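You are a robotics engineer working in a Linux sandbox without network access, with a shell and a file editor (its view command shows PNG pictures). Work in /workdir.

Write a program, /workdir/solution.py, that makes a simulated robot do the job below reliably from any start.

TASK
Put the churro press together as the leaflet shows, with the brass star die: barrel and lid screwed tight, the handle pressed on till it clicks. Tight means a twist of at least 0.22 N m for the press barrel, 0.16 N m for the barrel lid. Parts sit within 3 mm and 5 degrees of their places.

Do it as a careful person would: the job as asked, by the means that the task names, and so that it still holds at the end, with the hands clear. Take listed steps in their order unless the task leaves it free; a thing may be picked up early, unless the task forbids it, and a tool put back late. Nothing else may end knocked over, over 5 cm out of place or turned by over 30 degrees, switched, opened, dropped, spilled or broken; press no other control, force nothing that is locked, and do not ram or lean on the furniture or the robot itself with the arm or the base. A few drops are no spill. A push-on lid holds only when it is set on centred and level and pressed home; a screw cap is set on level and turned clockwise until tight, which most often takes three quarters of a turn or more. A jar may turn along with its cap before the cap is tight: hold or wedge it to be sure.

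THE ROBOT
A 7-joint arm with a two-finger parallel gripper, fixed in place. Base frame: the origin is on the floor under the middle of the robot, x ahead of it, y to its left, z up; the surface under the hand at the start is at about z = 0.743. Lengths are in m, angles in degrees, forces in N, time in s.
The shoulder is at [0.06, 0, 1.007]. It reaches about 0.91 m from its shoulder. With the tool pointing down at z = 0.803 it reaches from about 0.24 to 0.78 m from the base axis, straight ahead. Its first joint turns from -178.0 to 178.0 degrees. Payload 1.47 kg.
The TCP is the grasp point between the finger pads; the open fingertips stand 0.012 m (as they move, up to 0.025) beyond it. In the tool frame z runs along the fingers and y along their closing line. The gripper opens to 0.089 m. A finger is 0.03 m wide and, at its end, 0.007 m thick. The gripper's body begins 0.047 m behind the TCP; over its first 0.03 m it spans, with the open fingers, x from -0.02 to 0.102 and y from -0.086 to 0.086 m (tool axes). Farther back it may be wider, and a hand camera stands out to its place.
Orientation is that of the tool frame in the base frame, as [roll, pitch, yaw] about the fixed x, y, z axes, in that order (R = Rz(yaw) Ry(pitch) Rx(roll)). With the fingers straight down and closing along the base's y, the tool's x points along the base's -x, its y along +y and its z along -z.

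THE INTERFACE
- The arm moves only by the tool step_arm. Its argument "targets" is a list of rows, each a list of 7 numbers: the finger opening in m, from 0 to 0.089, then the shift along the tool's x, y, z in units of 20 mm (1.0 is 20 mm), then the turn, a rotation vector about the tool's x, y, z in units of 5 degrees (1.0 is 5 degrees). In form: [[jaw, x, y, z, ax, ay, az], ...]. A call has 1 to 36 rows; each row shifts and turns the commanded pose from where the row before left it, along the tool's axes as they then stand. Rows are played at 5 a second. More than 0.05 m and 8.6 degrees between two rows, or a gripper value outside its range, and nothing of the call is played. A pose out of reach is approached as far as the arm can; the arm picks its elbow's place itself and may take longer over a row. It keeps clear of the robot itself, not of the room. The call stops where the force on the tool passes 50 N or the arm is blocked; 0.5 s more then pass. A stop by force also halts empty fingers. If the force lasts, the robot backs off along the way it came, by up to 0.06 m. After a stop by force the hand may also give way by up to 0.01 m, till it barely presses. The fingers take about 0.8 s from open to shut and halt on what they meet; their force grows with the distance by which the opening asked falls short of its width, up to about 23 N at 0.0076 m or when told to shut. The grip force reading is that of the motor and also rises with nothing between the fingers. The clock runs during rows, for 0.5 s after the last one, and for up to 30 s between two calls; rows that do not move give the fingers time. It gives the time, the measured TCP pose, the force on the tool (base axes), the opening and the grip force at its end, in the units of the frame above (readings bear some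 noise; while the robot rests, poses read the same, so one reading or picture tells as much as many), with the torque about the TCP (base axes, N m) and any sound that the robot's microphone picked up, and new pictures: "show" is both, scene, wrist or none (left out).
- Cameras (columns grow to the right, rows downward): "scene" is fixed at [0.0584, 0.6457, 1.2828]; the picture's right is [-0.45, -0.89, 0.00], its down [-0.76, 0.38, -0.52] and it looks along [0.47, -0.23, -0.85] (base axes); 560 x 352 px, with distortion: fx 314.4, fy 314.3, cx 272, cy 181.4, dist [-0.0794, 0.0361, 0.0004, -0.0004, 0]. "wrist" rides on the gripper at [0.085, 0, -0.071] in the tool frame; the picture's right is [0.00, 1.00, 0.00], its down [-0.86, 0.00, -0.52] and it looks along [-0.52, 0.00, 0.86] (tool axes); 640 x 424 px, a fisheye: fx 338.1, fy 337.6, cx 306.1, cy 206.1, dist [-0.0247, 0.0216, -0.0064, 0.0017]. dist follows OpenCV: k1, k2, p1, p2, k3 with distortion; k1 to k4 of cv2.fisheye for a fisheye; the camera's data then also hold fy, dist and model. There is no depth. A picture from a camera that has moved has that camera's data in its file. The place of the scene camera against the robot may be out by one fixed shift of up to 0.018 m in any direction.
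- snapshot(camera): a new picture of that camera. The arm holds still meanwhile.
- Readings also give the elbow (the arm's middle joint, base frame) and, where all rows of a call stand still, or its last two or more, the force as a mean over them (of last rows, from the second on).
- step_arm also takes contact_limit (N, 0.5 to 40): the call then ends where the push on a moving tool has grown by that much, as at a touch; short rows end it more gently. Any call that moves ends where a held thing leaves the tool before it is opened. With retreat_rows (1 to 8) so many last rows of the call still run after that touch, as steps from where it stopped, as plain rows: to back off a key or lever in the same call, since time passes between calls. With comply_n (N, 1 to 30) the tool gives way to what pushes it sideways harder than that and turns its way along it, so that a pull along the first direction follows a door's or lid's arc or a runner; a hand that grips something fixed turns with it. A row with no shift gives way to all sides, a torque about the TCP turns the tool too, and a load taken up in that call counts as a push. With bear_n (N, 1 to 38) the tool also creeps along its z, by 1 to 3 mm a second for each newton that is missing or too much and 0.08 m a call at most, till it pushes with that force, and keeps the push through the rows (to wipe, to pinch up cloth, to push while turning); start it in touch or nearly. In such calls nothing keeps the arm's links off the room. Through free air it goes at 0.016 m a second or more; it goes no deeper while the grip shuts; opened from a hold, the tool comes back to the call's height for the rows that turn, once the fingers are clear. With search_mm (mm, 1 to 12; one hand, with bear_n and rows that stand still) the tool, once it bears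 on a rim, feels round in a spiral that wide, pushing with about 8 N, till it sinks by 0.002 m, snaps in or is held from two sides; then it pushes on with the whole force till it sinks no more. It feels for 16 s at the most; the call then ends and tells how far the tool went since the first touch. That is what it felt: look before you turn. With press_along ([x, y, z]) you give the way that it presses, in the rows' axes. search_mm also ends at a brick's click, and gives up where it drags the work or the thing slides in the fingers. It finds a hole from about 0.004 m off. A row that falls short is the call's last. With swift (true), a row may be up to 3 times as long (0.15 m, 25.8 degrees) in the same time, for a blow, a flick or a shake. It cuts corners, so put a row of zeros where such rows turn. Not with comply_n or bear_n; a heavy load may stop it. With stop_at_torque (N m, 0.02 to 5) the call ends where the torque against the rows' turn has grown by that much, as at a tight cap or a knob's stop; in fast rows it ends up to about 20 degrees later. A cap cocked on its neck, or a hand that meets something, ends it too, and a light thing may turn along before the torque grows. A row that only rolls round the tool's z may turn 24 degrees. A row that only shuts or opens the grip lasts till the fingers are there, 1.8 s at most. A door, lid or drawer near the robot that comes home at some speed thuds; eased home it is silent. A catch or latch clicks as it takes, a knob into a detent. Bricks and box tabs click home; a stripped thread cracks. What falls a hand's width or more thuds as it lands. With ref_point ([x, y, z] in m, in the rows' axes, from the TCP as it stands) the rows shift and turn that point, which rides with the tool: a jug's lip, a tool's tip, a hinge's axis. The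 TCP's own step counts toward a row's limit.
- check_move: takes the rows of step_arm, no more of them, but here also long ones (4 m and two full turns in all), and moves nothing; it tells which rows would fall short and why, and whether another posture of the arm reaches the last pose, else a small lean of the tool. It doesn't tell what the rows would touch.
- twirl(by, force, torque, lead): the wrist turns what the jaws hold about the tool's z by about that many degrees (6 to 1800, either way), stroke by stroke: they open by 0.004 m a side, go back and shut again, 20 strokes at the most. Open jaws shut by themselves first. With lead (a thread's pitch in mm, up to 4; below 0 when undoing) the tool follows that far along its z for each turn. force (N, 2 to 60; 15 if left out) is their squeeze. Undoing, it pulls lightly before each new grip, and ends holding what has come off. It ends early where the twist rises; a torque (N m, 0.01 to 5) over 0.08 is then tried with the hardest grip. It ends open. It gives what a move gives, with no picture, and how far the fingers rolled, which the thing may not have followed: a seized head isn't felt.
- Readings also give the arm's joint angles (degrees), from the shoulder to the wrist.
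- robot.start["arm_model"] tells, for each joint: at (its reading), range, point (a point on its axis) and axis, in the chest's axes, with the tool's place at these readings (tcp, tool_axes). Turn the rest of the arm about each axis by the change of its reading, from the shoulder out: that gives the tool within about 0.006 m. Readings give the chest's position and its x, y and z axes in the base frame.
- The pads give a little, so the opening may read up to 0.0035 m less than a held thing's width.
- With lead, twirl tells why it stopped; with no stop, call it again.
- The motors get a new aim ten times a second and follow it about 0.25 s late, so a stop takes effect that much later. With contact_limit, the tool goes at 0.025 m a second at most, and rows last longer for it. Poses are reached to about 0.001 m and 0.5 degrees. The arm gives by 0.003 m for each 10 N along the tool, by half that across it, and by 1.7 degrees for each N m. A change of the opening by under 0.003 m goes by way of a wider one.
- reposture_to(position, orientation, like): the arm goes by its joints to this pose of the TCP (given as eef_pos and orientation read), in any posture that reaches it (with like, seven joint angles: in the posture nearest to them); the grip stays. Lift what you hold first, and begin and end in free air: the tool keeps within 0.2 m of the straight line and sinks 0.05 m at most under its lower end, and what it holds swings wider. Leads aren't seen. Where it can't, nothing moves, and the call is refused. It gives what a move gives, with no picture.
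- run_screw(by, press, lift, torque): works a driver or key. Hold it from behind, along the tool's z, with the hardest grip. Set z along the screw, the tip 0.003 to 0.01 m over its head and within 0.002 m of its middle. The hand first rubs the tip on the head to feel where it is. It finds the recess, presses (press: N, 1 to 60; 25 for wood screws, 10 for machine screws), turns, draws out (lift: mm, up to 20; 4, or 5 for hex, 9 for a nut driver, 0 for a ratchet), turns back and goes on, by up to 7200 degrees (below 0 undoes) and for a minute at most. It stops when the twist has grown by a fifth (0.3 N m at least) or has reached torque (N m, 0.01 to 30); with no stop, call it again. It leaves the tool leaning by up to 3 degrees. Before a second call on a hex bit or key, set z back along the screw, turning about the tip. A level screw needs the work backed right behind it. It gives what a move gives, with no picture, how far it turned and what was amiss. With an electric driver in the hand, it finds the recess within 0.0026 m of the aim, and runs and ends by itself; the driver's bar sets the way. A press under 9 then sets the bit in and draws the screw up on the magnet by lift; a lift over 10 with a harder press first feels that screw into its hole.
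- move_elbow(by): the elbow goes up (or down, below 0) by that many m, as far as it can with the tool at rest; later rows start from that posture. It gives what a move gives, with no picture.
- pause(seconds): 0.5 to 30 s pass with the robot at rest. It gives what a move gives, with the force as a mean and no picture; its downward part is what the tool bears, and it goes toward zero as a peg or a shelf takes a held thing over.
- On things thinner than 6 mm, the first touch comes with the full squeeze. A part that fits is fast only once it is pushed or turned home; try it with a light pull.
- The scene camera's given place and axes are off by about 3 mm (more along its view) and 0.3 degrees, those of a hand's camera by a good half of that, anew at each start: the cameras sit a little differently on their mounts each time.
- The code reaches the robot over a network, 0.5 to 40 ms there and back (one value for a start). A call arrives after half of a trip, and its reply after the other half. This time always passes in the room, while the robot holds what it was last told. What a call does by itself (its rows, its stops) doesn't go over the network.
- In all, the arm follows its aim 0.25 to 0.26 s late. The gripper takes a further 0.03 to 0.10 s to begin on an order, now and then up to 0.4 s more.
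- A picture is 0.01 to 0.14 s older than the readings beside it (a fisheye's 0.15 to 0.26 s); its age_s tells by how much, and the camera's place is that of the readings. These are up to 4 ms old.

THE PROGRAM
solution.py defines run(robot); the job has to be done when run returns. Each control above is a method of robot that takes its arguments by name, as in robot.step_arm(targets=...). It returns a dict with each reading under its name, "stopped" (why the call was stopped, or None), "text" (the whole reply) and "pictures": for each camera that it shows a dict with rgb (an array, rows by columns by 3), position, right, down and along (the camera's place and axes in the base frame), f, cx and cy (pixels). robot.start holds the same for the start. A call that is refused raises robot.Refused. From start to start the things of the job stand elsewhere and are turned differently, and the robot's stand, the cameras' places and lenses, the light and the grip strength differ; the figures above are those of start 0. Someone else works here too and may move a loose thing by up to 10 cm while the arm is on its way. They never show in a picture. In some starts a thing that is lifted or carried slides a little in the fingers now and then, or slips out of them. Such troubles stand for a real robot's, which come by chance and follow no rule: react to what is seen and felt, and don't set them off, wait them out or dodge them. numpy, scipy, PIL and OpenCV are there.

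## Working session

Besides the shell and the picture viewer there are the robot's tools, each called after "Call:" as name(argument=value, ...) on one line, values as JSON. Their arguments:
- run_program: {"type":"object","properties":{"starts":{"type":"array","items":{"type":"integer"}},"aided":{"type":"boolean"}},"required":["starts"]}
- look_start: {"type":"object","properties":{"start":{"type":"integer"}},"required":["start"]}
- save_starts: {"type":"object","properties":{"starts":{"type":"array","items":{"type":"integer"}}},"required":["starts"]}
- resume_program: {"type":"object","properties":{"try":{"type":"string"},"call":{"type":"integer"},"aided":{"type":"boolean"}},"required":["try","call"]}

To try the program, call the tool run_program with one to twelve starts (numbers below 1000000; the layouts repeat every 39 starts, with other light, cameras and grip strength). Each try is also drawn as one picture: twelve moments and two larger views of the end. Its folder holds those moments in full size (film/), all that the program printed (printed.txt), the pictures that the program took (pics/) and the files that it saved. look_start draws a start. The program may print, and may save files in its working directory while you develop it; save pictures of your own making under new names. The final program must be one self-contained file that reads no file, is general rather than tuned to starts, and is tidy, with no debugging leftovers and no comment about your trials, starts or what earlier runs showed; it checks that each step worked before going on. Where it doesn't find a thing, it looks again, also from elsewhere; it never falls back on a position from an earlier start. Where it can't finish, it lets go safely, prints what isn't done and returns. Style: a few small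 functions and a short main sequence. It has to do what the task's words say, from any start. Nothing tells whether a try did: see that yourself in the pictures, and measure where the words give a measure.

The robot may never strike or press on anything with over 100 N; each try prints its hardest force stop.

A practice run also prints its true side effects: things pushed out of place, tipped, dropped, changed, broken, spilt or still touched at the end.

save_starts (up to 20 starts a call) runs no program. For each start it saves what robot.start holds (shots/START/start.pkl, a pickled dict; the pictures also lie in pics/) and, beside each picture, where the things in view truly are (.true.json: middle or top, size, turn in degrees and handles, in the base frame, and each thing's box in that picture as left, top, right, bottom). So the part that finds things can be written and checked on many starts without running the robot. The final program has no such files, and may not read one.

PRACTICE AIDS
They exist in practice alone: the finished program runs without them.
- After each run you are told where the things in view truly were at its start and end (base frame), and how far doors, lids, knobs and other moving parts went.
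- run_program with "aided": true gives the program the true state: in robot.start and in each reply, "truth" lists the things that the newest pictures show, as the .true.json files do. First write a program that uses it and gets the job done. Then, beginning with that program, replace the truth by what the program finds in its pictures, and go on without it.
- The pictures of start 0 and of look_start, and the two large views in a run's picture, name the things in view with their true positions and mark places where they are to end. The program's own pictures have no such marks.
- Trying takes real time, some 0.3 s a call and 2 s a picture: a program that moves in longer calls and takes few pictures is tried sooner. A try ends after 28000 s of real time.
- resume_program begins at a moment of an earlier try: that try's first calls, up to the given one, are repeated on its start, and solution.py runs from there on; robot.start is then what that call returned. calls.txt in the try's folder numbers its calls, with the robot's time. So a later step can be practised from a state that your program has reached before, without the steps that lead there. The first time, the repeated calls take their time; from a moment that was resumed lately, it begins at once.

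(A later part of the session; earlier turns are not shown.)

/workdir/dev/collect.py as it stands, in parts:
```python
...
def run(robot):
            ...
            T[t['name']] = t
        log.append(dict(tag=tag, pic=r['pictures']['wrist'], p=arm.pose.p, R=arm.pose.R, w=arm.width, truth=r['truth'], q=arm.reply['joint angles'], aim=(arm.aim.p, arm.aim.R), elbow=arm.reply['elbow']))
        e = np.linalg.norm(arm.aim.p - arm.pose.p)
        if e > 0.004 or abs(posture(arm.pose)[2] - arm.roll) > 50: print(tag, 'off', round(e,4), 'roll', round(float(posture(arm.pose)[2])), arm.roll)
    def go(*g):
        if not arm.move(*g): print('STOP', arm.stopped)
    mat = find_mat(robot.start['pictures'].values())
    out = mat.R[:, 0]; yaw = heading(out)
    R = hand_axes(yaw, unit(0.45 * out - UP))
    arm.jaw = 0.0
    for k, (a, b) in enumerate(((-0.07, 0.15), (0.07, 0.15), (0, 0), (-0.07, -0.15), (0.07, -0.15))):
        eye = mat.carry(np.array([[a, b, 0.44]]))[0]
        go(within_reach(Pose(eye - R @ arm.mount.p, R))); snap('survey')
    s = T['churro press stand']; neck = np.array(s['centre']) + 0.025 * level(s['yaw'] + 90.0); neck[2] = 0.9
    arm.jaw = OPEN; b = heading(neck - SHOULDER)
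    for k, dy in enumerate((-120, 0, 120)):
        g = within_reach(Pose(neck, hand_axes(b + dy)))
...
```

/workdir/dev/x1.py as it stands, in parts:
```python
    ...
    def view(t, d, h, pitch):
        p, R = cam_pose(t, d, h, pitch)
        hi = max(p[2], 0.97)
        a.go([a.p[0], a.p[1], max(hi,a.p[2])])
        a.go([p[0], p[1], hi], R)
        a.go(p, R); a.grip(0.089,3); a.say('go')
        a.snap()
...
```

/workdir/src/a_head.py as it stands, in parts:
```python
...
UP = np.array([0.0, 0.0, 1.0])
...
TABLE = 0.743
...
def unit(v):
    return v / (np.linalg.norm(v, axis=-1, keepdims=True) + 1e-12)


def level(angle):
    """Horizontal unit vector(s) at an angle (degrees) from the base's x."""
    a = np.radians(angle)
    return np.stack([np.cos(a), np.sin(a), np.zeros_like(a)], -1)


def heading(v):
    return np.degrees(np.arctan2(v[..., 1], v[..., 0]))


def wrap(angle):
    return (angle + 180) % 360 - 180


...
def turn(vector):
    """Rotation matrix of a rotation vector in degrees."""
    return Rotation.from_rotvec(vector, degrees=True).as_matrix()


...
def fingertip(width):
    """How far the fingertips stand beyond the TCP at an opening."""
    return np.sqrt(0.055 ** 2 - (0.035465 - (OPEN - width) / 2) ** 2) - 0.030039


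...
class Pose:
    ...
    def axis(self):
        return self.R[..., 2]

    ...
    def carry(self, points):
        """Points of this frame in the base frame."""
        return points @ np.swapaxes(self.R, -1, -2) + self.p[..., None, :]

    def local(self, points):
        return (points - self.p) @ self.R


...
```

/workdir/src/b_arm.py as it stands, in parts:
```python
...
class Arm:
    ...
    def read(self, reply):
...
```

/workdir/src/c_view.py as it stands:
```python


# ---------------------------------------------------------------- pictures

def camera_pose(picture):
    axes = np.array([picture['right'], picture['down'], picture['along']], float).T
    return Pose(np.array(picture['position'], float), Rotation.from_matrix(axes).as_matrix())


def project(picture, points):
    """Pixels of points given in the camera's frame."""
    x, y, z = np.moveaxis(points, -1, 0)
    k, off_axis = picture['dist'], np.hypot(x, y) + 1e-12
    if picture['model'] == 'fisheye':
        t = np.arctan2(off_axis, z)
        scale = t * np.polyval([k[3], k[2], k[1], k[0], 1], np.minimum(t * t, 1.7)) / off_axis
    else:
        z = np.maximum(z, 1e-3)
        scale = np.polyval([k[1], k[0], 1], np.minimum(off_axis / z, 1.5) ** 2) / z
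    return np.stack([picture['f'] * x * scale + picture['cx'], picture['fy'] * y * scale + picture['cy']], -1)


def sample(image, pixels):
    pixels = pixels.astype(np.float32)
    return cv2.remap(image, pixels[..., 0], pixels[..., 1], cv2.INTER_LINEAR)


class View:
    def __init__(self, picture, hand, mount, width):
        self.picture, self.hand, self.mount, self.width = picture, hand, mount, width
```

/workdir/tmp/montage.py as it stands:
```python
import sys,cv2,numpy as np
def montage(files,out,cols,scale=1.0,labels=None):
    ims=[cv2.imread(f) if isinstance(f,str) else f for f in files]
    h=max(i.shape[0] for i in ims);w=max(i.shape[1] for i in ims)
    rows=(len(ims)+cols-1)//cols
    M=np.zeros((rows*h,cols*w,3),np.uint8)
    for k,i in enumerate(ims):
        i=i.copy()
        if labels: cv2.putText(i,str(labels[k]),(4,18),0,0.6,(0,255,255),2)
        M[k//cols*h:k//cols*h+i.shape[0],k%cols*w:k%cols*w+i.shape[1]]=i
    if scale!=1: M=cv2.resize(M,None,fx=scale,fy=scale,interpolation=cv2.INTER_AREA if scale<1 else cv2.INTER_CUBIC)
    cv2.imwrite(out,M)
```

View /workdir/tmp/m1.png

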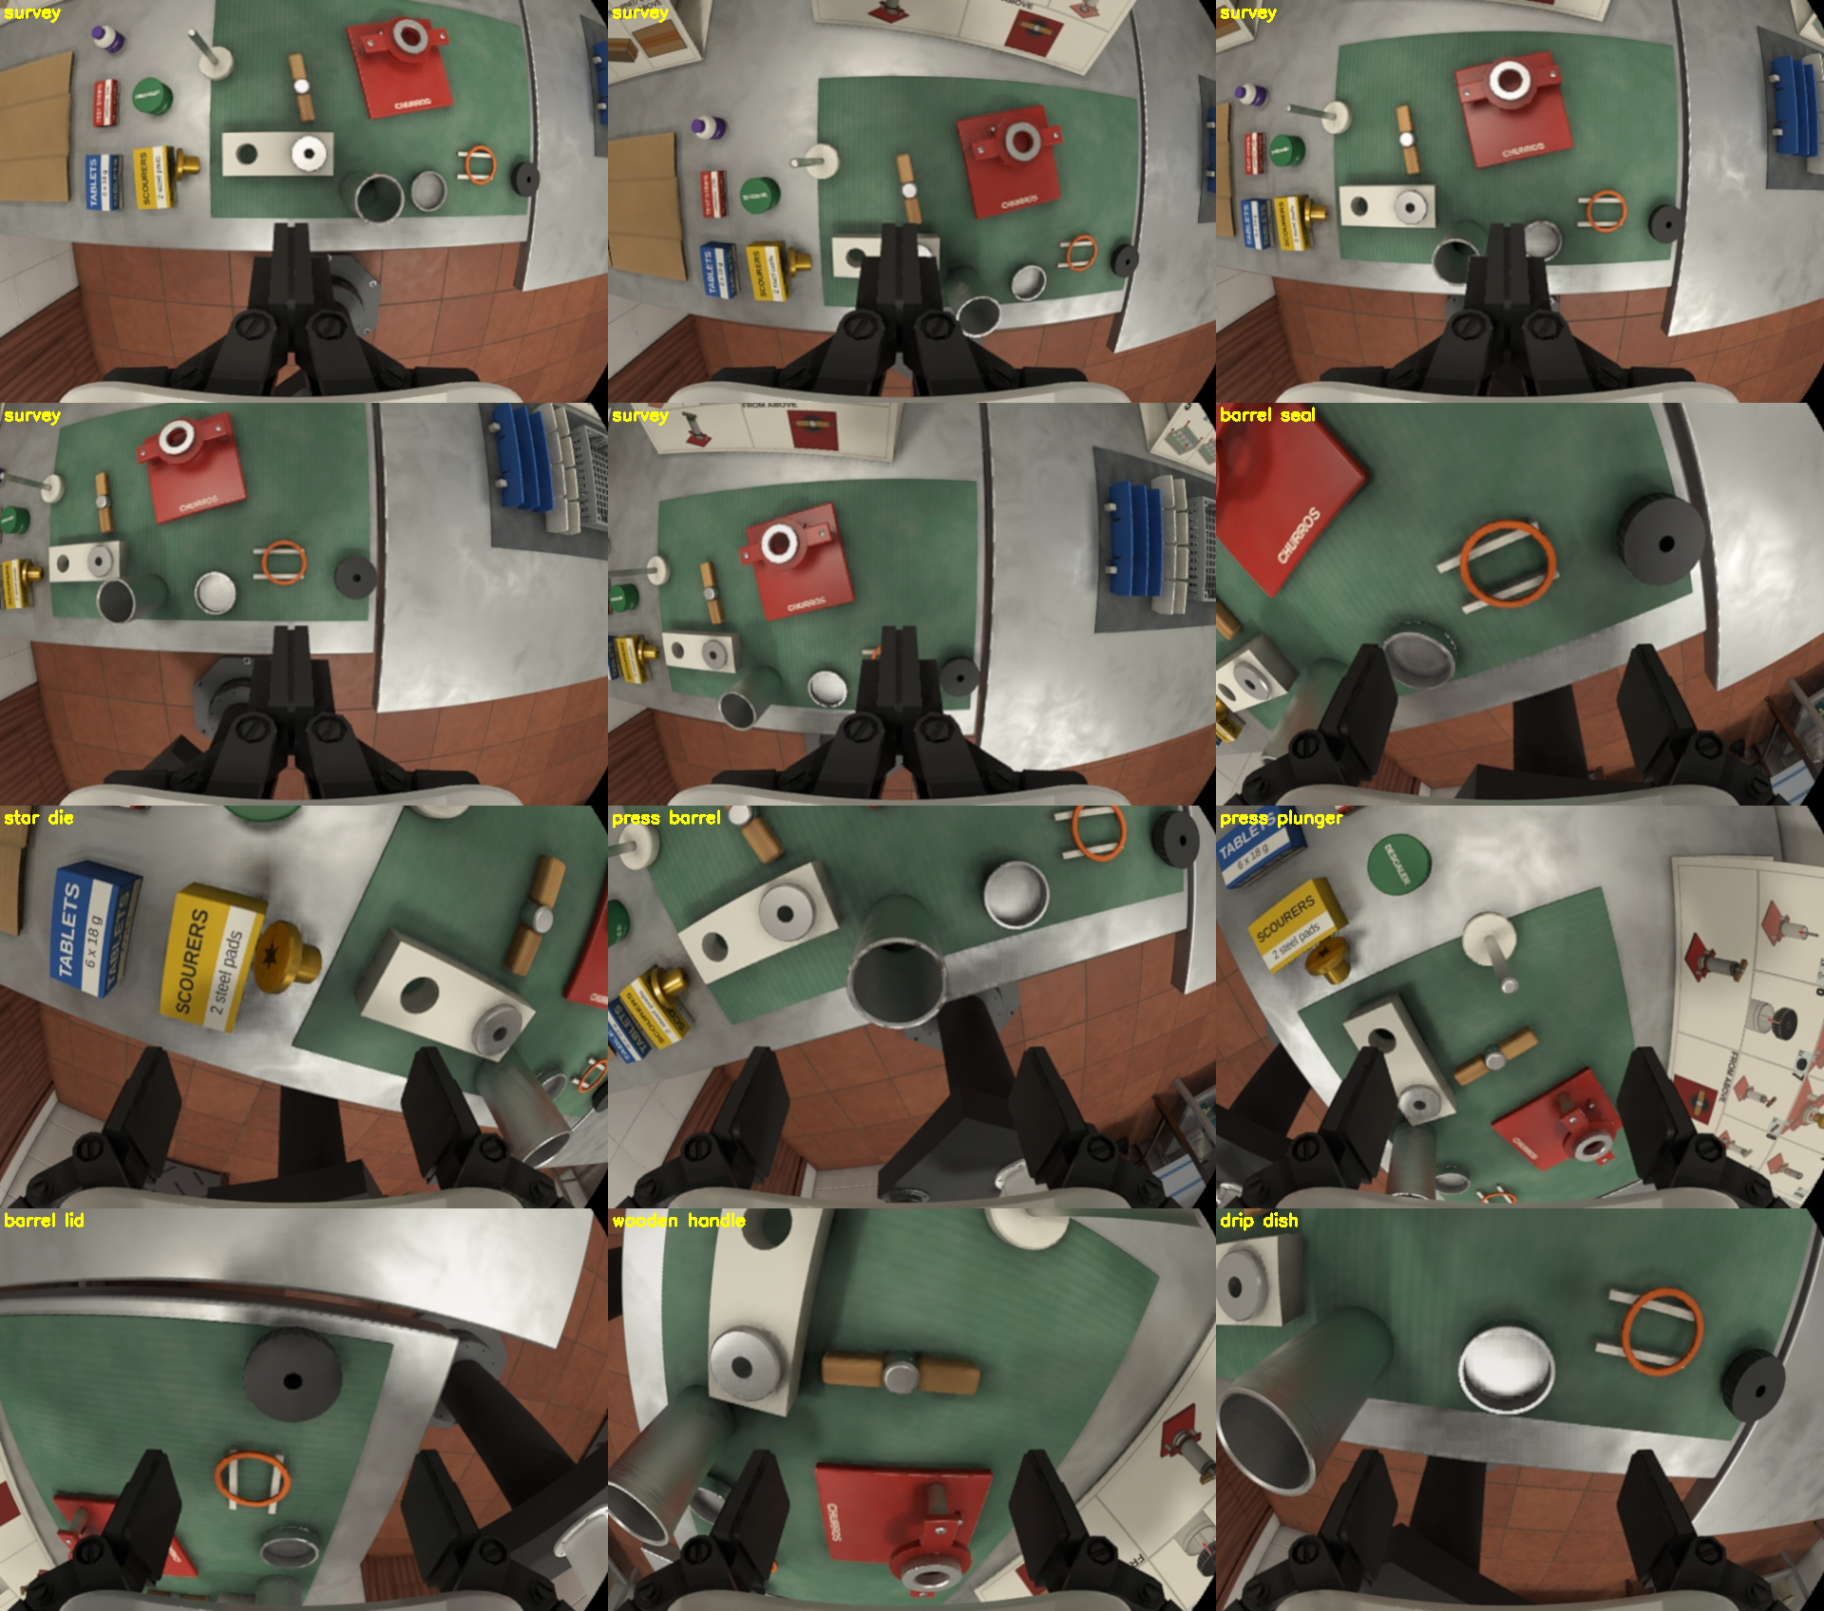

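```bash
cd /workdir; sed -i "s/unit(0.45 \* out - UP)/unit(0.55 * out - UP)/" dev/collect.py; cat src/a_head.py src/b_arm.py src/c_view.py dev/collect.py > solution.py
```

```text
(no output)
```

Call:
run_program(starts=[49,56,77,48,68,71,73,42,59,50,64,75], aided=true)

```text
start 49: the program ran to its end; ended at 64 s after 48 calls; force stops 0; side effects: none; picture: runs/015_start49/film.png
truly, at the start (base frame, m): churro press stand middle [0.318, 0.538, 0.776], turned -39.0 degrees; barrel seal middle [0.356, 0.347, 0.745], turned -60.0 degrees; star die middle [0.11, 0.765, 0.756], turned 161.0 degrees; press plunger middle [0.152, 0.618, 0.809], turned 173.0 degrees; drip dish middle [0.246, 0.224, 0.75], turned -48.0 degrees; press barrel middle [0.447, 0.438, 0.798], turned -152.0 degrees; barrel lid middle [0.172, 0.476, 0.754], turned 148.0 degrees; wooden handle middle [0.114, 0.394, 0.753], turned 12.0 degrees; short divider middle [0.658, 0.218, 0.77], turned 45.0 degrees
truly, at the end (base frame, m): churro press stand middle [0.318, 0.538, 0.776], turned -39.0 degrees; barrel seal middle [0.356, 0.347, 0.745], turned -60.0 degrees; star die middle [0.11, 0.765, 0.756], turned 161.0 degrees; press plunger middle [0.152, 0.618, 0.809], turned 173.0 degrees; drip dish middle [0.246, 0.224, 0.75], turned -48.0 degrees; press barrel middle [0.447, 0.438, 0.798], turned -152.0 degrees; barrel lid middle [0.172, 0.476, 0.754], turned 148.0 degrees; wooden handle middle [0.114, 0.394, 0.753], turned 12.0 degrees; round die middle [0.091, 0.53, 0.763], turned -45.0 degrees; short divider middle [0.658, 0.218, 0.77], turned 45.0 degrees
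truly, parts that move: brown carton right top flap turns from 90 (shut) to 0 (open) degrees: -0 at the start, -0 to -0 on the way, -0 at the end

start 56: the program ran to its end; ended at 62 s after 48 calls; force stops 0; side effects: none; picture: runs/015_start56/film.png
truly, at the start (base frame, m): churro press stand middle [0.332, 0.592, 0.776], turned -26.0 degrees; barrel seal middle [0.366, 0.384, 0.75], turned -42.0 degrees; star die middle [0.1, 0.51, 0.756], turned 76.0 degrees; press plunger middle [0.249, 0.76, 0.809], turned -76.0 degrees; drip dish middle [0.445, 0.434, 0.751], turned -2.0 degrees; press barrel middle [0.045, 0.69, 0.797], turned 130.0 degrees; barrel lid middle [0.488, 0.54, 0.754], turned -53.0 degrees; wooden handle middle [0.249, 0.483, 0.753], turned -51.0 degrees; round die middle [0.162, 0.6, 0.763], turned -45.0 degrees
truly, at the end (base frame, m): churro press stand middle [0.332, 0.592, 0.776], turned -26.0 degrees; barrel seal middle [0.366, 0.384, 0.75], turned -42.0 degrees; star die middle [0.1, 0.51, 0.756], turned 76.0 degrees; press plunger middle [0.249, 0.76, 0.809], turned -76.0 degrees; drip dish middle [0.445, 0.434, 0.751], turned -2.0 degrees; press barrel middle [0.045, 0.69, 0.797], turned 130.0 degrees; barrel lid middle [0.488, 0.54, 0.754], turned -53.0 degrees; wooden handle middle [0.249, 0.483, 0.753], turned -51.0 degrees; short divider middle [0.728, 0.288, 0.77], turned 45.0 degrees; churro press leaflet middle [0.531, 0.781, 0.873], turned -50.0 degrees; round die middle [0.162, 0.6, 0.763], turned -45.0 degrees; short divider middle [0.754, 0.263, 0.77], turned 45.0 degrees; short divider middle [0.779, 0.238, 0.77], turned 45.0 degrees
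truly, parts that move: brown carton right bottom flap turns from 90 (shut) to 0 (open) degrees: -0 at the start, -0 to -0 on the way, -0 at the end; brown carton right wall turns from 90 (shut) to 0 (open) degrees: 2 at the start, 2 to 2 on the way, 2 at the end

start 77: the program ran to its end; ended at 69 s after 48 calls; force stops 0; side effects: none; picture: runs/015_start77/film.png
truly, at the start (base frame, m): churro press stand middle [0.316, 0.58, 0.776], turned -47.0 degrees; barrel seal middle [0.26, 0.448, 0.745], turned -54.0 degrees; star die middle [0.081, 0.503, 0.759], turned -136.0 degrees; press plunger middle [0.181, 0.667, 0.809], turned -175.0 degrees; drip dish middle [0.482, 0.412, 0.751], turned -6.0 degrees; press barrel middle [0.184, 0.79, 0.798], turned 174.0 degrees; barrel lid middle [0.388, 0.456, 0.754], turned 178.0 degrees; wooden handle middle [0.185, 0.389, 0.753], turned 116.0 degrees; short divider middle [0.693, 0.253, 0.77], turned 45.0 degrees; short divider middle [0.718, 0.228, 0.77], turned 45.0 degrees; short divider middle [0.744, 0.202, 0.77], turned 45.0 degrees
truly, at the end (base frame, m): churro press stand middle [0.316, 0.58, 0.776], turned -47.0 degrees; barrel seal middle [0.26, 0.448, 0.745], turned -54.0 degrees; star die middle [0.081, 0.503, 0.759], turned -136.0 degrees; press plunger middle [0.181, 0.667, 0.809], turned -175.0 degrees; drip dish middle [0.482, 0.412, 0.751], turned -6.0 degrees; press barrel middle [0.184, 0.79, 0.798], turned 174.0 degrees; barrel lid middle [0.388, 0.456, 0.754], turned 178.0 degrees; wooden handle middle [0.185, 0.389, 0.753], turned 116.0 degrees; short divider middle [0.693, 0.253, 0.77], turned 45.0 degrees; short divider middle [0.718, 0.228, 0.77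], turned 45.0 degrees; churro press leaflet middle [0.476, 0.747, 0.873], turned -47.0 degrees; short divider middle [0.744, 0.202, 0.77], turned 45.0 degrees; round die middle [0.127, 0.565, 0.763], turned -45.0 degrees
truly, parts that move: brown carton right top flap turns from 90 (shut) to 0 (open) degrees: -0 at the start, -0 to -0 on the way, -0 at the end

start 48: the program ran to its end; ended at 65 s after 48 calls; force stops 0; side effects: none; picture: runs/015_start48/film.png
truly, at the start (base frame, m): churro press stand middle [0.345, 0.598, 0.776], turned -50.0 degrees; barrel seal middle [0.37, 0.425, 0.75], turned -41.0 degrees; star die middle [0.049, 0.663, 0.761], turned 46.0 degrees; press plunger middle [0.263, 0.503, 0.809], turned -165.0 degrees; drip dish middle [0.201, 0.42, 0.751], turned -160.0 degrees; press barrel middle [0.224, 0.776, 0.798], turned 81.0 degrees; barrel lid middle [0.484, 0.532, 0.754], turned -166.0 degrees; wooden handle middle [0.431, 0.329, 0.753], turned 129.0 degrees; round die middle [0.162, 0.6, 0.763], turned -45.0 degrees
truly, at the end (base frame, m): churro press stand middle [0.345, 0.598, 0.776], turned -50.0 degrees; barrel seal middle [0.37, 0.425, 0.75], turned -41.0 degrees; star die middle [0.049, 0.663, 0.761], turned 46.0 degrees; press plunger middle [0.263, 0.503, 0.809], turned -165.0 degrees; drip dish middle [0.201, 0.42, 0.751], turned -160.0 degrees; press barrel middle [0.224, 0.776, 0.798], turned 81.0 degrees; barrel lid middle [0.484, 0.532, 0.754], turned -166.0 degrees; wooden handle middle [0.431, 0.329, 0.753], turned 129.0 degrees; round die middle [0.162, 0.6, 0.763], turned -45.0 degrees; scourer pack middle [-0.011, 0.731, 0.757], turned 48.0 degrees
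truly, parts that move: brown carton right bottom flap turns from 90 (shut) to 0 (open) degrees: -0 at the start, -0 to -0 on the way, -0 at the end; brown carton right wall turns from 90 (shut) to 0 (open) degrees: 2 at the start, 2 to 2 on the way, 2 at the end; brown carton right top flap turns from 90 (shut) to 0 (open) degrees: -0 at the start, -0 to -0 on the way, -0 at the end

start 68: the program ran to its end; ended at 68 s after 48 calls; force stops 0; side effects: none; picture: runs/015_start68/film.png
truly, at the start (base frame, m): churro press stand middle [0.326, 0.574, 0.776], turned -40.0 degrees; barrel seal middle [0.274, 0.394, 0.745], turned -40.0 degrees; star die middle [0.151, 0.613, 0.759], turned -107.0 degrees; press plunger middle [0.05, 0.534, 0.809], turned 142.0 degrees; drip dish middle [0.33, 0.216, 0.751], turned 26.0 degrees; press barrel middle [0.194, 0.7, 0.798], turned 10.0 degrees; barrel lid middle [0.453, 0.494, 0.754], turned -74.0 degrees; wooden handle middle [0.497, 0.413, 0.753], turned -123.0 degrees; short divider middle [0.728, 0.218, 0.77], turned 45.0 degrees; short divider middle [0.754, 0.192, 0.77], turned 45.0 degrees; short divider middle [0.779, 0.167, 0.77], turned 45.0 degrees
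truly, at the end (base frame, m): churro press stand middle [0.326, 0.574, 0.776], turned -40.0 degrees; barrel seal middle [0.274, 0.394, 0.745], turned -40.0 degrees; star die middle [0.151, 0.613, 0.759], turned -107.0 degrees; press plunger middle [0.05, 0.534, 0.809], turned 142.0 degrees; drip dish middle [0.33, 0.216, 0.751], turned 26.0 degrees; press barrel middle [0.194, 0.7, 0.798], turned 10.0 degrees; barrel lid middle [0.453, 0.494, 0.754], turned -74.0 degrees; wooden handle middle [0.497, 0.413, 0.753], turned -123.0 degrees; round die middle [0.162, 0.53, 0.763], turned -45.0 degrees; short divider middle [0.728, 0.218, 0.77], turned 45.0 degrees
truly, parts that move: brown carton right wall turns from 90 (shut) to 0 (open) degrees: 2 at the start, 2 to 2 on the way, 2 at the end; brown carton right top flap turns from 90 (shut) to 0 (open) degrees: -0 at the start, -0 to -0 on the way, -0 at the end; brown carton right bottom flap turns from 90 (shut) to 0 (open) degrees: -0 at the start, -0 to -0 on the way, -0 at the end

start 71: the program ran to its end; ended at 61 s after 48 calls; force stops 0; side effects: none; picture: runs/015_start71/film.png
truly, at the start (base frame, m): churro press stand middle [0.466, 0.481, 0.776], turned -60.0 degrees; barrel seal middle [0.424, 0.33, 0.753], turned -45.0 degrees; star die middle [0.129, 0.605, 0.761], turned -61.0 degrees; press plunger middle [0.314, 0.565, 0.809], turned 88.0 degrees; drip dish middle [0.377, 0.228, 0.75], turned 97.0 degrees; press barrel middle [0.335, 0.671, 0.798], turned -18.0 degrees; barrel lid middle [0.589, 0.378, 0.754], turned 16.0 degrees; wooden handle middle [0.282, 0.421, 0.753], turned 98.0 degrees
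truly, at the end (base frame, m): churro press stand middle [0.466, 0.481, 0.776], turned -60.0 degrees; barrel seal middle [0.424, 0.33, 0.753], turned -45.0 degrees; star die middle [0.129, 0.605, 0.761], turned -61.0 degrees; press plunger middle [0.314, 0.565, 0.809], turned 88.0 degrees; drip dish middle [0.377, 0.228, 0.75], turned 97.0 degrees; press barrel middle [0.335, 0.671, 0.798], turned -18.0 degrees; barrel lid middle [0.589, 0.378, 0.754], turned 16.0 degrees; wooden handle middle [0.282, 0.421, 0.753], turned 98.0 degrees; round die middle [0.233, 0.53, 0.763], turned -45.0 degrees
truly, parts that move: brown carton right bottom flap turns from 90 (shut) to 0 (open) degrees: -0 at the start, -0 to -0 on the way, -0 at the end; brown carton right wall turns from 90 (shut) to 0 (open) degrees: 2 at the start, 2 to 2 on the way, 2 at the end

start 73: the program ran to its end; ended at 64 s after 48 calls; force stops 0; side effects: none; picture: runs/015_start73/film.png
truly, at the start (base frame, m): churro press stand middle [0.442, 0.551, 0.776], turned 147.0 degrees; barrel seal middle [0.48, 0.267, 0.753], turned -45.0 degrees; star die middle [0.376, 0.245, 0.758], turned -100.0 degrees; press plunger middle [0.291, 0.321, 0.808], turned 109.0 degrees; drip dish middle [0.526, 0.376, 0.751], turned 30.0 degrees; press barrel middle [0.381, 0.406, 0.798], turned 170.0 degrees; barrel lid middle [0.688, 0.354, 0.754], turned -39.0 degrees; wooden handle middle [0.59, 0.259, 0.753], turned 124.0 degrees; round die middle [0.303, 0.459, 0.763], turned -45.0 degrees
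truly, at the end (base frame, m): churro press stand middle [0.442, 0.551, 0.776], turned 147.0 degrees; barrel seal middle [0.48, 0.267, 0.753], turned -45.0 degrees; star die middle [0.376, 0.245, 0.758], turned -100.0 degrees; press plunger middle [0.291, 0.321, 0.808], turned 109.0 degrees; drip dish middle [0.526, 0.376, 0.751], turned 30.0 degrees; press barrel middle [0.381, 0.406, 0.798], turned 170.0 degrees; barrel lid middle [0.688, 0.354, 0.754], turned -39.0 degrees; wooden handle middle [0.59, 0.259, 0.753], turned 124.0 degrees; round die middle [0.303, 0.459, 0.763], turned -45.0 degrees; churro press leaflet middle [0.635, 0.667, 0.873], turned -42.0 degrees
wooden handle off 0.0045 roll 2 10.6

start 42: the program ran to its end; ended at 61 s after 48 calls; force stops 0; side effects: none; picture: runs/015_start42/film.png
truly, at the start (base frame, m): churro press stand middle [0.4, 0.6, 0.776], turned -151.0 degrees; barrel seal middle [0.305, 0.415, 0.745], turned -25.0 degrees; star die middle [0.296, 0.524, 0.759], turned 127.0 degrees; press plunger middle [0.088, 0.565, 0.809], turned -11.0 degrees; drip dish middle [0.437, 0.287, 0.751], turned 139.0 degrees; press barrel middle [0.23, 0.686, 0.798], turned 46.0 degrees; barrel lid middle [0.512, 0.502, 0.754], turned 178.0 degrees; wooden handle middle [0.439, 0.423, 0.753], turned -63.0 degrees; round die middle [0.197, 0.565, 0.763], turned -45.0 degrees
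truly, at the end (base frame, m): churro press stand middle [0.4, 0.6, 0.776], turned -151.0 degrees; barrel seal middle [0.305, 0.415, 0.745], turned -25.0 degrees; star die middle [0.296, 0.524, 0.759], turned 127.0 degrees; press plunger middle [0.088, 0.565, 0.809], turned -11.0 degrees; drip dish middle [0.437, 0.287, 0.751], turned 139.0 degrees; press barrel middle [0.23, 0.686, 0.798], turned 46.0 degrees; barrel lid middle [0.512, 0.502, 0.754], turned 178.0 degrees; wooden handle middle [0.439, 0.423, 0.753], turned -63.0 degrees; short divider middle [0.764, 0.253, 0.77], turned 45.0 degrees; short divider middle [0.789, 0.228, 0.77], turned 45.0 degrees; round die middle [0.197, 0.565, 0.763], turned -45.0 degrees; short divider middle [0.815, 0.202, 0.77], turned 45.0 degrees
truly, parts that move: brown carton right wall turns from 90 (shut) to 0 (open) degrees: 2 at the start, 2 to 2 on the way, 2 at the end; brown carton right bottom flap turns from 90 (shut) to 0 (open) degrees: -0 at the start, -0 to -0 on the way, -0 at the end

start 59: the program ran to its end; ended at 64 s after 48 calls; force stops 0; side effects: none; picture: runs/015_start59/film.png
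truly, at the start (base frame, m): churro press stand middle [0.304, 0.504, 0.776], turned 62.0 degrees; barrel seal middle [0.339, 0.268, 0.753], turned -45.0 degrees; star die middle [0.258, 0.664, 0.759], turned 169.0 degrees; press plunger middle [0.008, 0.521, 0.808], turned -51.0 degrees; drip dish middle [0.408, 0.216, 0.751], turned 26.0 degrees; press barrel middle [0.208, 0.303, 0.798], turned -41.0 degrees; barrel lid middle [0.297, 0.206, 0.754], turned -133.0 degrees; wooden handle middle [0.406, 0.36, 0.753], turned -19.0 degrees; round die middle [0.162, 0.459, 0.763], turned -45.0 degrees; churro press leaflet middle [0.521, 0.651, 0.873], turned -50.0 degrees
truly, at the end (base frame, m): churro press stand middle [0.304, 0.504, 0.776], turned 62.0 degrees; barrel seal middle [0.339, 0.268, 0.753], turned -45.0 degrees; star die middle [0.258, 0.664, 0.759], turned 169.0 degrees; press plunger middle [0.008, 0.521, 0.808], turned -51.0 degrees; drip dish middle [0.408, 0.216, 0.751], turned 26.0 degrees; press barrel middle [0.208, 0.303, 0.798], turned -41.0 degrees; barrel lid middle [0.297, 0.206, 0.754], turned -133.0 degrees; wooden handle middle [0.406, 0.36, 0.753], turned -19.0 degrees; short divider middle [0.728, 0.147, 0.77], turned 45.0 degrees; round die middle [0.162, 0.459, 0.763], turned -45.0 degrees; short divider middle [0.754, 0.122, 0.77], turned 45.0 degrees; short divider middle [0.779, 0.096, 0.77], turned 45.0 degrees
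truly, parts that move: brown carton right top flap turns from 90 (shut) to 0 (open) degrees: -0 at the start, -0 to -0 on the way, -0 at the end; brown carton right wall turns from 90 (shut) to 0 (open) degrees: 2 at the start, 2 to 2 on the way, 2 at the end; brown carton back wall turns from 90 (shut) to 0 (open) degrees: 178 at the start, 178 to 178 on the way, 178 at the end; brown carton right bottom flap turns from 90 (shut) to 0 (open) degrees: -0 at the start, -0 to -0 on the way, -0 at the end

start 50: the program ran to its end; ended at 62 s after 48 calls; force stops 0; side effects: none; picture: runs/015_start50/film.png
truly, at the start (base frame, m): churro press stand middle [0.54, 0.001, 0.776], turned -169.0 degrees; barrel seal middle [0.382, -0.094, 0.753], turned -92.0 degrees; star die middle [0.596, 0.261, 0.759], turned -92.0 degrees; press plunger middle [0.314, 0.24, 0.809], turned 50.0 degrees; drip dish middle [0.307, -0.188, 0.751], turned 46.0 degrees; press barrel middle [0.474, 0.153, 0.798], turned -165.0 degrees; barrel lid middle [0.338, 0.07, 0.754], turned 174.0 degrees; wooden handle middle [0.469, -0.175, 0.753], turned -132.0 degrees; round die middle [0.389, 0.16, 0.763], turned -90.0 degrees; scourer pack middle [0.359, 0.375, 0.757], turned 3.0 degrees; descaler tub middle [0.474, 0.378, 0.76], turned -84.0 degrees; churro press leaflet middle [0.783, 0.065, 0.873], turned -85.0 degrees
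truly, at the end (base frame, m): churro press stand middle [0.54, 0.001, 0.776], turned -169.0 degrees; barrel seal middle [0.382, -0.094, 0.753], turned -92.0 degrees; star die middle [0.596, 0.261, 0.759], turned -92.0 degrees; drip dish middle [0.307, -0.188, 0.751], turned 46.0 degrees; press barrel middle [0.474, 0.153, 0.798], turned -165.0 degrees; barrel lid middle [0.338, 0.07, 0.754], turned 174.0 degrees; wooden handle middle [0.469, -0.175, 0.753], turned -132.0 degrees; short divider middle [0.569, -0.461, 0.77], turned 0.0 degrees; short divider middle [0.569, -0.497, 0.77], turned 0.0 degrees
truly, parts that move: brown carton back top flap turns from 90 (shut) to 0 (open) degrees: 0 at the start, 0 to 0 on the way, 0 at the end; brown carton right top flap turns from 90 (shut) to 0 (open) degrees: -0 at the start, -0 to -0 on the way, -0 at the end
survey off 0.0041 roll 38 39.8
cal off 0.004 roll 120 115.8

start 64: the program ran to its end; ended at 71 s after 48 calls; force stops 0; side effects: none; picture: runs/015_start64/film.png
truly, at the start (base frame, m): churro press stand middle [0.54, 0.048, 0.776], turned -63.0 degrees; barrel seal middle [0.415, -0.095, 0.749], turned -93.0 degrees; star die middle [0.307, 0.249, 0.759], turned -14.0 degrees; press plunger middle [0.562, 0.327, 0.809], turned -98.0 degrees; drip dish middle [0.309, 0.154, 0.751], turned -166.0 degrees; press barrel middle [0.509, 0.196, 0.798], turned -63.0 degrees; barrel lid middle [0.51, -0.094, 0.754], turned 90.0 degrees; wooden handle middle [0.325, 0.023, 0.753], turned -166.0 degrees; scourer pack middle [0.359, 0.425, 0.757], turned 3.0 degrees; round die middle [0.389, 0.21, 0.763], turned -90.0 degrees; tablet pack middle [0.354, 0.515, 0.758],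 turned -2.0 degrees; descaler tub middle [0.474, 0.428, 0.76], turned -84.0 degrees; test strip pack middle [0.474, 0.515, 0.752], turned 1.0 degrees
truly, at the end (base frame, m): churro press stand middle [0.54, 0.048, 0.776], turned -63.0 degrees; barrel seal middle [0.415, -0.095, 0.749], turned -93.0 degrees; star die middle [0.307, 0.249, 0.759], turned -14.0 degrees; press plunger middle [0.562, 0.327, 0.809], turned -98.0 degrees; drip dish middle [0.309, 0.154, 0.751], turned -166.0 degrees; press barrel middle [0.509, 0.196, 0.798], turned -63.0 degrees; barrel lid middle [0.51, -0.094, 0.754], turned 90.0 degrees; wooden handle middle [0.325, 0.023, 0.753], turned -166.0 degrees; round die middle [0.389, 0.21, 0.763], turned -90.0 degrees; scourer pack middle [0.359, 0.425, 0.757], turned 3.0 degrees; descaler tub middle [0.474, 0.428, 0.76], turned -84.0 degrees; tablet pack middle [0.354, 0.515, 0.758], turned -2.0 degrees; test strip pack middle [0.474, 0.515, 0.752], turned 1.0 degrees
truly, parts that move: brown carton right top flap turns from 90 (shut) to 0 (open) degrees: -0 at the start, -0 to -0 on the way, -0 at the end
survey off 0.0042 roll -22 -5.0
star die off 0.0042 roll -19 -27.0

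start 75: the program ran to its end; ended at 60 s after 48 calls; force stops 0; side effects: none; picture: runs/015_start75/film.png
truly, at the start (base frame, m): churro press stand middle [0.355, 0.48, 0.776], turned 171.0 degrees; barrel seal middle [0.376, 0.285, 0.75], turned -36.0 degrees; star die middle [0.187, 0.596, 0.759], turned 4.0 degrees; press plunger middle [0.064, 0.4, 0.808], turned -74.0 degrees; drip dish middle [0.314, 0.14, 0.75], turned -88.0 degrees; press barrel middle [0.272, 0.645, 0.798], turned -134.0 degrees; barrel lid middle [0.233, 0.282, 0.754], turned 171.0 degrees; wooden handle middle [0.547, 0.346, 0.753], turned -156.0 degrees; round die middle [0.162, 0.459, 0.763], turned -45.0 degrees; churro press leaflet middle [0.559, 0.641, 0.873], turned -54.0 degrees
truly, at the end (base frame, m): churro press stand middle [0.355, 0.48, 0.776], turned 171.0 degrees; barrel seal middle [0.376, 0.285, 0.75], turned -36.0 degrees; star die middle [0.187, 0.596, 0.759], turned 4.0 degrees; press plunger middle [0.064, 0.4, 0.808], turned -74.0 degrees; drip dish middle [0.314, 0.14, 0.75], turned -88.0 degrees; press barrel middle [0.272, 0.645, 0.798], turned -134.0 degrees; barrel lid middle [0.233, 0.282, 0.754], turned 171.0 degrees; wooden handle middle [0.547, 0.346, 0.753], turned -156.0 degrees; round die middle [0.162, 0.459, 0.763], turned -45.0 degrees
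truly, parts that move: brown carton right wall turns from 90 (shut) to 0 (open) degrees: 2 at the start, 2 to 2 on the way, 2 at the end; brown carton right top flap turns from 90 (shut) to 0 (open) degrees: -0 at the start, -0 to -0 on the way, -0 at the end
```

```bash
cd /workdir; cat > src/a2_shapes.py <<'E'


# ---------------------------------------------------------------- shapes

class Solid:
    """A box, or with a bore given, a tube about z."""

    def __init__(self, low, high, bore=None):
        self.centre, self.half = np.add(high, low) / 2, np.subtract(high, low) / 2
        self.bore = bore

    def distance(self, points):
        q = np.abs(points - self.centre)
        if self.bore is None:
            q = q - self.half
        else:
            rho = np.hypot(q[..., 0], q[..., 1])
            wall = np.maximum(rho - self.half[0], self.bore - rho if self.bore else -1)
            q = np.stack([wall, q[..., 2] - self.half[2]], -1)
        return np.linalg.norm(np.maximum(q, 0), axis=-1) + np.minimum(q.max(-1), 0)

    def edges(self, eye, gap):
        """Points, about gap apart, and tangents of the rims and outlines seen from eye."""
        def line(a, b):
            count = int(np.linalg.norm(b - a) / gap) + 1
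            return a + np.outer((np.arange(count) + 0.5) / count, b - a), np.tile(unit(b - a), (count, 1))

        def ring(radius, z):
            angles = np.linspace(0, 360, int(6.3 * radius / gap) + 6, endpoint=False)
            return radius * level(angles) + z * UP, level(angles + 90)

        radius, _, z = self.half
        if self.bore is None:
            corners = np.array(np.meshgrid(*[[-1, 1]] * 3)).reshape(3, -1).T
            found = [line(a * self.half, b * self.half) for a in corners for b in corners
                     if (a != b).sum() == 1 and a.sum() < b.sum()]
        else:
            toward = eye - self.centre
            spread = np.degrees(np.arccos(min(1.0, radius / np.hypot(*toward[:2]))))
            sides = radius * level(heading(toward) + np.array([-spread, spread]))
            found = [ring(r, h) for r in (radius, self.bore) if r for h in (-z, z)]
            found += [line(side - z * UP, side + z * UP) for side in sides if spread]
        return np.vstack([f[0] for f in found]) + self.centre, np.vstack([f[1] for f in found])


def tube(radius, low, high, bore=0.0, x=0.0, y=0.0):
    return Solid((x - radius, y - radius, low), (x + radius, y + radius, high), bore)


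def distance(solids, points):
    return np.min([solid.distance(points) for solid in solids], 0)


def outline(solids, eye, gap):
    """The edges of a body that it does not hide itself."""
    points, tangents = (np.vstack(v) for v in zip(*(solid.edges(eye, gap) for solid in solids)))
    rays = points[:, None] + unit(eye - points)[:, None] * np.geomspace(0.0004, 0.13, 40)[:, None]
    seen = distance(solids, rays).min(1) > -0.0001
    return points[seen], tangents[seen]


def fingers(width):
    """The fingers and their links in the tool frame."""
    y, z = width / 2, fingertip(width)
    boxes = [((-0.016, y, z - 0.02), (0.016, y + 0.008, z)),
             ((-0.016, y, z - 0.045), (0.016, y + 0.014, z - 0.018)),
             ((-0.018, y, z - 0.07), (0.018, y + 0.026, z - 0.043)),
             ((-0.018, y * 0.5, -0.07), (0.018, y * 0.6 + 0.058, z - 0.065))]
    return [Solid((a[0], min(s * a[1], s * b[1]), a[2]), (b[0], max(s * a[1], s * b[1]), b[2]))
            for a, b in boxes for s in (-1, 1)]
E
cat > src/a3_parts.py <<'E'


# ---------------------------------------------------------------- the parts

# The stand's frame: origin on the mat under the neck, x along the bridge, -y toward the front.
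PLATE = Solid((-0.068, -0.095, 0), (0.068, 0.045, 0.012))
BRIDGE = Solid((-0.068, -0.012, 0.046), (0.068, 0.012, 0.054))
NECK = tube(0.0245, 0.054, 0.066, bore=0.0135)
SCREWS = [tube(0.004, 0.054, 0.0555, x=x) for x in (-0.057, 0.057)]
STAND = [PLATE, BRIDGE, NECK, tube(0.034, 0.046, 0.054, bore=0.0135), *SCREWS,
         *(tube(0.007, 0.012, 0.046, x=x) for x in (-0.057, 0.057))]
SH = {
 'barrel seal': [tube(0.0295, 0, 0.004, bore=0.0252)],
 'star die': [tube(0.013, 0, 0.024), tube(0.023, 0.024, 0.032)],
 'press barrel': [tube(0.028, 0, 0.11, bore=0.025)],
 'press plunger': [tube(0.024, 0, 0.012), tube(0.005, 0.012, 0.132)],
 'barrel lid': [tube(0.0245, 0, 0.008, bore=0.0055), tube(0.029, 0.008, 0.023, bore=0.0055)],
 'wooden handle': [tube(0.011, 0, 0.021), Solid((-0.048, -0.009, 0.0015), (0.048, 0.009, 0.0195))],
 'drip dish': [tube(0.029, 0, 0.017, bore=0.026), tube(0.026, 0, 0.002)],
}
E
python3 - <<'E'
s=open('/workdir/src/c_view.py').read()
s=s[:s.index('class View')]+'''class View:
    """A picture of the hand's camera, with the hand's pose at that moment."""

    def __init__(self, picture, hand, mount, width):
        self.picture, self.hand, self.mount = picture, hand, mount
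        self.rgb = cv2.GaussianBlur(picture['rgb'].astype(np.float32), (0, 0), 0.7)
        dx, dy = (cv2.Sobel(self.rgb, -1, *order, scale=1 / 8) for order in ((1, 0), (0, 1)))
        dim = (self.rgb.mean(-1) + 40) / 140
        self.tensor = np.dstack([(dx * dx).sum(-1), (dx * dy).sum(-1), (dy * dy).sum(-1)]) / dim[..., None]
        self.free = np.zeros(dim.shape, np.float32)
        self.free[3:-48, 3:-3] = 1
        for solid in fingers(width):
            corners = project(picture, mount.local(solid.edges(None, 0.005)[0]))
            hull = cv2.convexHull(corners.round().astype(np.int32))
            cv2.fillConvexPoly(self.free, hull, 0)
            cv2.polylines(self.free, [hull], True, 0, 7)

    @property
    def camera(self):
        return self.hand @ self.mount

    def pixels(self, points):
        return project(self.picture, self.camera.local(points))

    def edge_strength(self, pixels, normals):
        """Contrast across the normals; none where the picture changes along them or the hand is in the way."""
        xx, xy, yy = np.moveaxis(sample(self.tensor, pixels), -1, 0)
        across = xx * normals[..., 0] ** 2 + 2 * xy * normals[..., 0] * normals[..., 1] + yy * normals[..., 1] ** 2
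        return np.sqrt(np.maximum(across - 3 * (xx + yy - across), 0)) * (sample(self.free, pixels) > 0.9)


def edge_matches(view, solids, pose, spread):
    """For the body's outline in a view: how each point moves across its edge with the body's pose
    and with the camera's mount, and the offsets and weights of the picture's edges near it."""
    eye = view.camera.p
    middle = pose.p + pose.axis * np.mean([solid.centre[2] for solid in solids])
    points, tangents = outline(solids, pose.local(eye), max(0.0025, np.linalg.norm(eye - middle) / 70))
    points, tangents = pose.carry(points), tangents @ pose.R.T
    pixels = view.pixels(points)
    free = sample(view.free, pixels[None])[0] > 0.9
    if free.sum() < 5:
        return np.zeros((0, 12)), np.zeros((0, 6)), np.zeros((0, 6))
    points, tangents, pixels = points[free], tangents[free], pixels[free]
    normals = unit(view.pixels(points + 1e-5 * tangents) - pixels)[:, ::-1] * [1, -1]
    slope = np.stack([((view.pixels(points + d) - pixels) * normals).sum(-1) for d in 1e-5 * np.eye(3)], -1) / 1e-5
    by_body = [slope, np.radians(np.cross(points - middle, slope))]
    by_mount = [-slope @ view.hand.R, -np.radians(np.cross(points - eye, slope)) @ view.hand.R]
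    jacobian = np.hstack(by_body + by_mount)
    span = np.clip(2.5 * np.linalg.norm(jacobian * spread, axis=1).max(), 4, 45)
    steps = np.arange(-span, span, 0.5)
    strength = view.edge_strength(pixels[:, None] + steps[:, None] * normals[:, None], normals[:, None])
    before, peak, after = strength[:, :-2], strength[:, 1:-1], strength[:, 2:]
    weight = np.where((peak > before) & (peak >= after) & (before * after > 0), peak ** 2 / (peak ** 2 + 5 ** 2), 0)
    offset = steps[1:-1] + 0.25 * (before - after) / np.minimum(before - 2 * peak + after, -1e-6)
    best = np.argsort(-weight, 1)[:, :6]
    return jacobian, np.take_along_axis(offset, best, 1), np.take_along_axis(weight, best, 1)


def align(jacobian, offsets, weights, prior, spread, tries):
    """The change that lays most outline points on edges, sought from several first guesses."""
    change = np.random.default_rng(0).normal(size=(tries, 12)) * spread * (np.arange(tries) > 0)[:, None]
    stiffness = np.diag(1 / np.maximum(prior[1], 1e-7) ** 2)
    for blur in (4, 3, 2, 2, 1.4, 1.4, 1, 1, 0.7, 0.7) if tries > 1 else (1, 0.7, 0.7, 0.7):
        miss = offsets - (change @ jacobian.T)[..., None]
        fit = weights * np.exp(-0.5 * (miss / blur) ** 2)
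        pick = fit.argmax(-1)[..., None]
        fit, miss = np.take_along_axis(fit, pick, -1)[..., 0], np.take_along_axis(miss, pick, -1)[..., 0]
        weighted = (fit[..., None] * jacobian).transpose(0, 2, 1) / (2 * blur) ** 2
        pull = weighted @ miss[..., None] - stiffness @ (prior[0] + change)[..., None]
        change = change + np.linalg.solve(weighted @ jacobian + stiffness, pull)[..., 0]
    score = fit.sum(1) - 2 * ((prior[0] + change) ** 2 @ np.diag(stiffness))
    return change[score.argmax()], fit[score.argmax()].mean()


def fit_pose(views, solids, pose, spread, mount_spread=(0,) * 6, tries=48):
    """Fits a body's outline to the views. spread: how far its place (m) and turn (degrees) may be off
    along each base axis. Gives the pose and the share of the outline that lies on edges."""
    spread, moved, quality = np.array([*spread, *mount_spread], float), np.zeros(12), 0.0
    for scale, count in ((1, tries), (0.3, tries // 4), (0.05, 1)):
        found = [edge_matches(view, solids, pose, scale * spread) for view in views]
        jacobian, offsets, weights = (np.vstack(v) for v in zip(*found))
        if len(jacobian) < 12:
            return pose, 0.0
        change, quality = align(jacobian, offsets, weights, (moved, spread), scale * spread, max(count, 1))
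        moved += change
        arm = pose.axis * np.mean([solid.centre[2] for solid in solids])
        pose = Pose(pose.p + arm + change[:3] - turn(change[3:6]) @ arm, turn(change[3:6]) @ pose.R)
        mount = views[0].mount
        mount.p, mount.R = mount.p + change[6:9], turn(change[9:]) @ mount.R
    return pose, quality
'''
open('/workdir/src/c_view.py','w').write(s)
E
cat > dev/ds.py <<'E'
import sys,glob,pickle,os,numpy as np,cv2
sys.path.insert(0,'/workdir/tmp')
from montage import montage
exec(''.join(open(f).read() for f in sorted(glob.glob('/workdir/src/*.py'))))
np.set_printoptions(precision=4,suppress=True,linewidth=200)
RUNS=sorted(glob.glob('/workdir/runs/01[45]_*'))
def load(run):
    D=pickle.load(open(run+'/log.pkl','rb')); mount=Pose(*D['mount']); V={}; T={}
    for l in D['log']:
        v=View(l['pic'],Pose(l['p'],l['R']),mount,l['w']); v.l=l; V.setdefault(l['tag'],[]).append(v)
        T.update({t['name']:t for t in l['truth']})
    return V,T,mount,Pose(*D['mat'])
def true_stand(T):
    s=T['churro press stand']; p=np.array([*s['centre'][:2],TABLE])+0.025*level(s['yaw']+90.0)
    return Pose(p,turn(s['yaw']*UP))
def overlay(v,solids,pose,zoom=4,half=None,gap=0.004):
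    P,_=outline(solids,pose.local(v.camera.p),gap); u=v.pixels(pose.carry(P))
    c=(u.min(0)+u.max(0))/2; h=half or int((u.max(0)-u.min(0)).max()/2+10)
    z=zoom if half else 440/(2*h)
    M=np.array([[z,0,(h-c[0])*z],[0,z,(h-c[1])*z]]); n=int(round(2*h*z))
    im=cv2.warpAffine(v.picture['rgb'][:,:,::-1].copy(),M,(n,n),flags=cv2.INTER_CUBIC)
    fr=sample(v.free,u[None])[0]>0.9
    for q,f in zip(u@M[:,:2].T+M[:,2],fr): cv2.circle(im,(int(q[0]*16),int(q[1]*16)),20,(255,255,0) if f else (255,0,255),-1,cv2.LINE_AA,4)
    return im
E
cat > tmp/t1.py <<'E'
exec(open('dev/ds.py').read())
import time
ims=[]
for run in RUNS:
    V,T,m,mat=load(run); s0=true_stand(T); p0=m.p.copy(); R0=m.R.copy(); t=time.time()
    s,q=fit_pose(V['cal'],STAND,s0,(.003,.003,.0003,0,0,2),(.002,.002,.002,.3,.3,.3))
    print(run[-7:],'q %.2f'%q,(s.p-s0.p)*1e3,'%.1f'%wrap(heading(s.R[:,0])-heading(s0.R[:,0])),(m.p-[.085,0,-.0703])*1e3,Rotation.from_matrix(m.R@R0.T).as_rotvec(degrees=True),'%.1fs'%(time.time()-t))
    if len(ims)<3: ims+=[overlay(v,STAND,s,3.5,110) for v in V['cal'][:2]]
montage(ims,'tmp/m1.png',2)
V,T,m,mat=load(RUNS[0]); ims=[]
for v in (V['survey'][0],V['cal'][0]):
    im=v.picture['rgb'][:,:,::-1].copy(); im[v.free<.5]=im[v.free<.5]//2+[100,0,100]; ims.append(im)
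montage(ims,'tmp/m2.png',2)
E
python3 tmp/t1.py
```

```text
_start0 q 0.42 [-0.0576  0.302  -0.0775] -0.5 [ 1.6295 -0.7598 -3.4841] [-0.1729 -0.7633  0.0142] 0.8s
start13 q 0.42 [-0.1418  0.6787 -0.0387] 0.2 [ 0.2192  0.8369 -2.121 ] [-0.0166 -0.2659 -0.0859] 0.7s
_start2 q 0.46 [-0.405   0.1072 -0.0764] 0.2 [ 3.5314 -0.9341 -3.2747] [-0.0416 -0.6487  0.0171] 0.8s
_start4 q 0.47 [-0.375   0.3072 -0.043 ] 0.3 [ 2.3088  2.5774 -2.1137] [-0.0087 -0.4229 -0.0495] 0.6s
_start6 q 0.43 [-0.0998 -0.3053 -0.0652] -0.1 [ 0.6249 -0.3084 -3.0697] [-0.1325 -0.4635  0.0287] 0.7s
_start7 q 0.43 [ 0.3355  0.2807 -0.0805] -0.5 [ 1.34    0.3852 -3.3573] [-0.0006 -0.3724 -0.0705] 0.6s
start42 q 0.44 [-0.0002 -0.2907  0.0273] 0.2 [3.1107 0.4549 1.1555] [-0.1766 -0.4208 -0.043 ] 0.7s
start48 q 0.44 [-0.7537 -0.4401 -0.0061] -0.7 [ 0.2592 -0.6491 -0.1843] [-0.1834 -0.5955  0.036 ] 0.8s
start49 q 0.45 [-0.0524 -0.1011  0.0194] -0.5 [-0.5663  0.51    1.2034] [-0.0163 -0.4052 -0.1207] 0.9s
start50 q 0.46 [-0.2998  0.2054 -0.0173] 0.2 [ 0.7007  1.6086 -0.7582] [ 0.2585 -0.4925 -0.0374] 0.9s
start56 q 0.45 [-0.6315  0.066  -0.1148] 0.3 [ 2.4936 -0.074  -5.0716] [-0.2434 -0.5006  0.026 ] 0.8s
start59 q 0.44 [-0.2509 -0.2466 -0.0404] 0.4 [ 1.757   0.6333 -1.6555] [-0.1032 -0.401  -0.0408] 0.9s
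start64 q 0.43 [ 0.1504  0.0519 -0.13  ] -0.5 [ 2.228  -0.9723 -5.4771] [-0.0526 -0.4586  0.0394] 0.8s
start68 q 0.45 [-0.2537  0.2321  0.0025] -0.1 [ 1.529  -0.6041  0.2482] [-0.1756 -0.4672 -0.0291] 0.8s
start71 q 0.44 [ 0.1148  0.0003 -0.0497] 0.1 [ 0.8226 -1.9283 -2.0658] [ 0.0371 -0.2483  0.0877] 1.0s
start73 q 0.45 [-0.2304 -0.3529 -0.0049] 0.0 [ 0.6111 -0.4841 -0.3973] [-0.3136 -0.4566 -0.0655] 0.9s
start75 q 0.44 [-0.3087  0.17   -0.0828] -0.6 [ 2.8837 -0.8822 -3.7831] [-0.2494 -0.7178  0.0533] 0.9s
start77 q 0.45 [ 0.4735  0.2356 -0.0833] -0.5 [ 1.5477  1.25   -3.602 ] [-0.2353 -0.5997 -0.071 ] 0.8s
```

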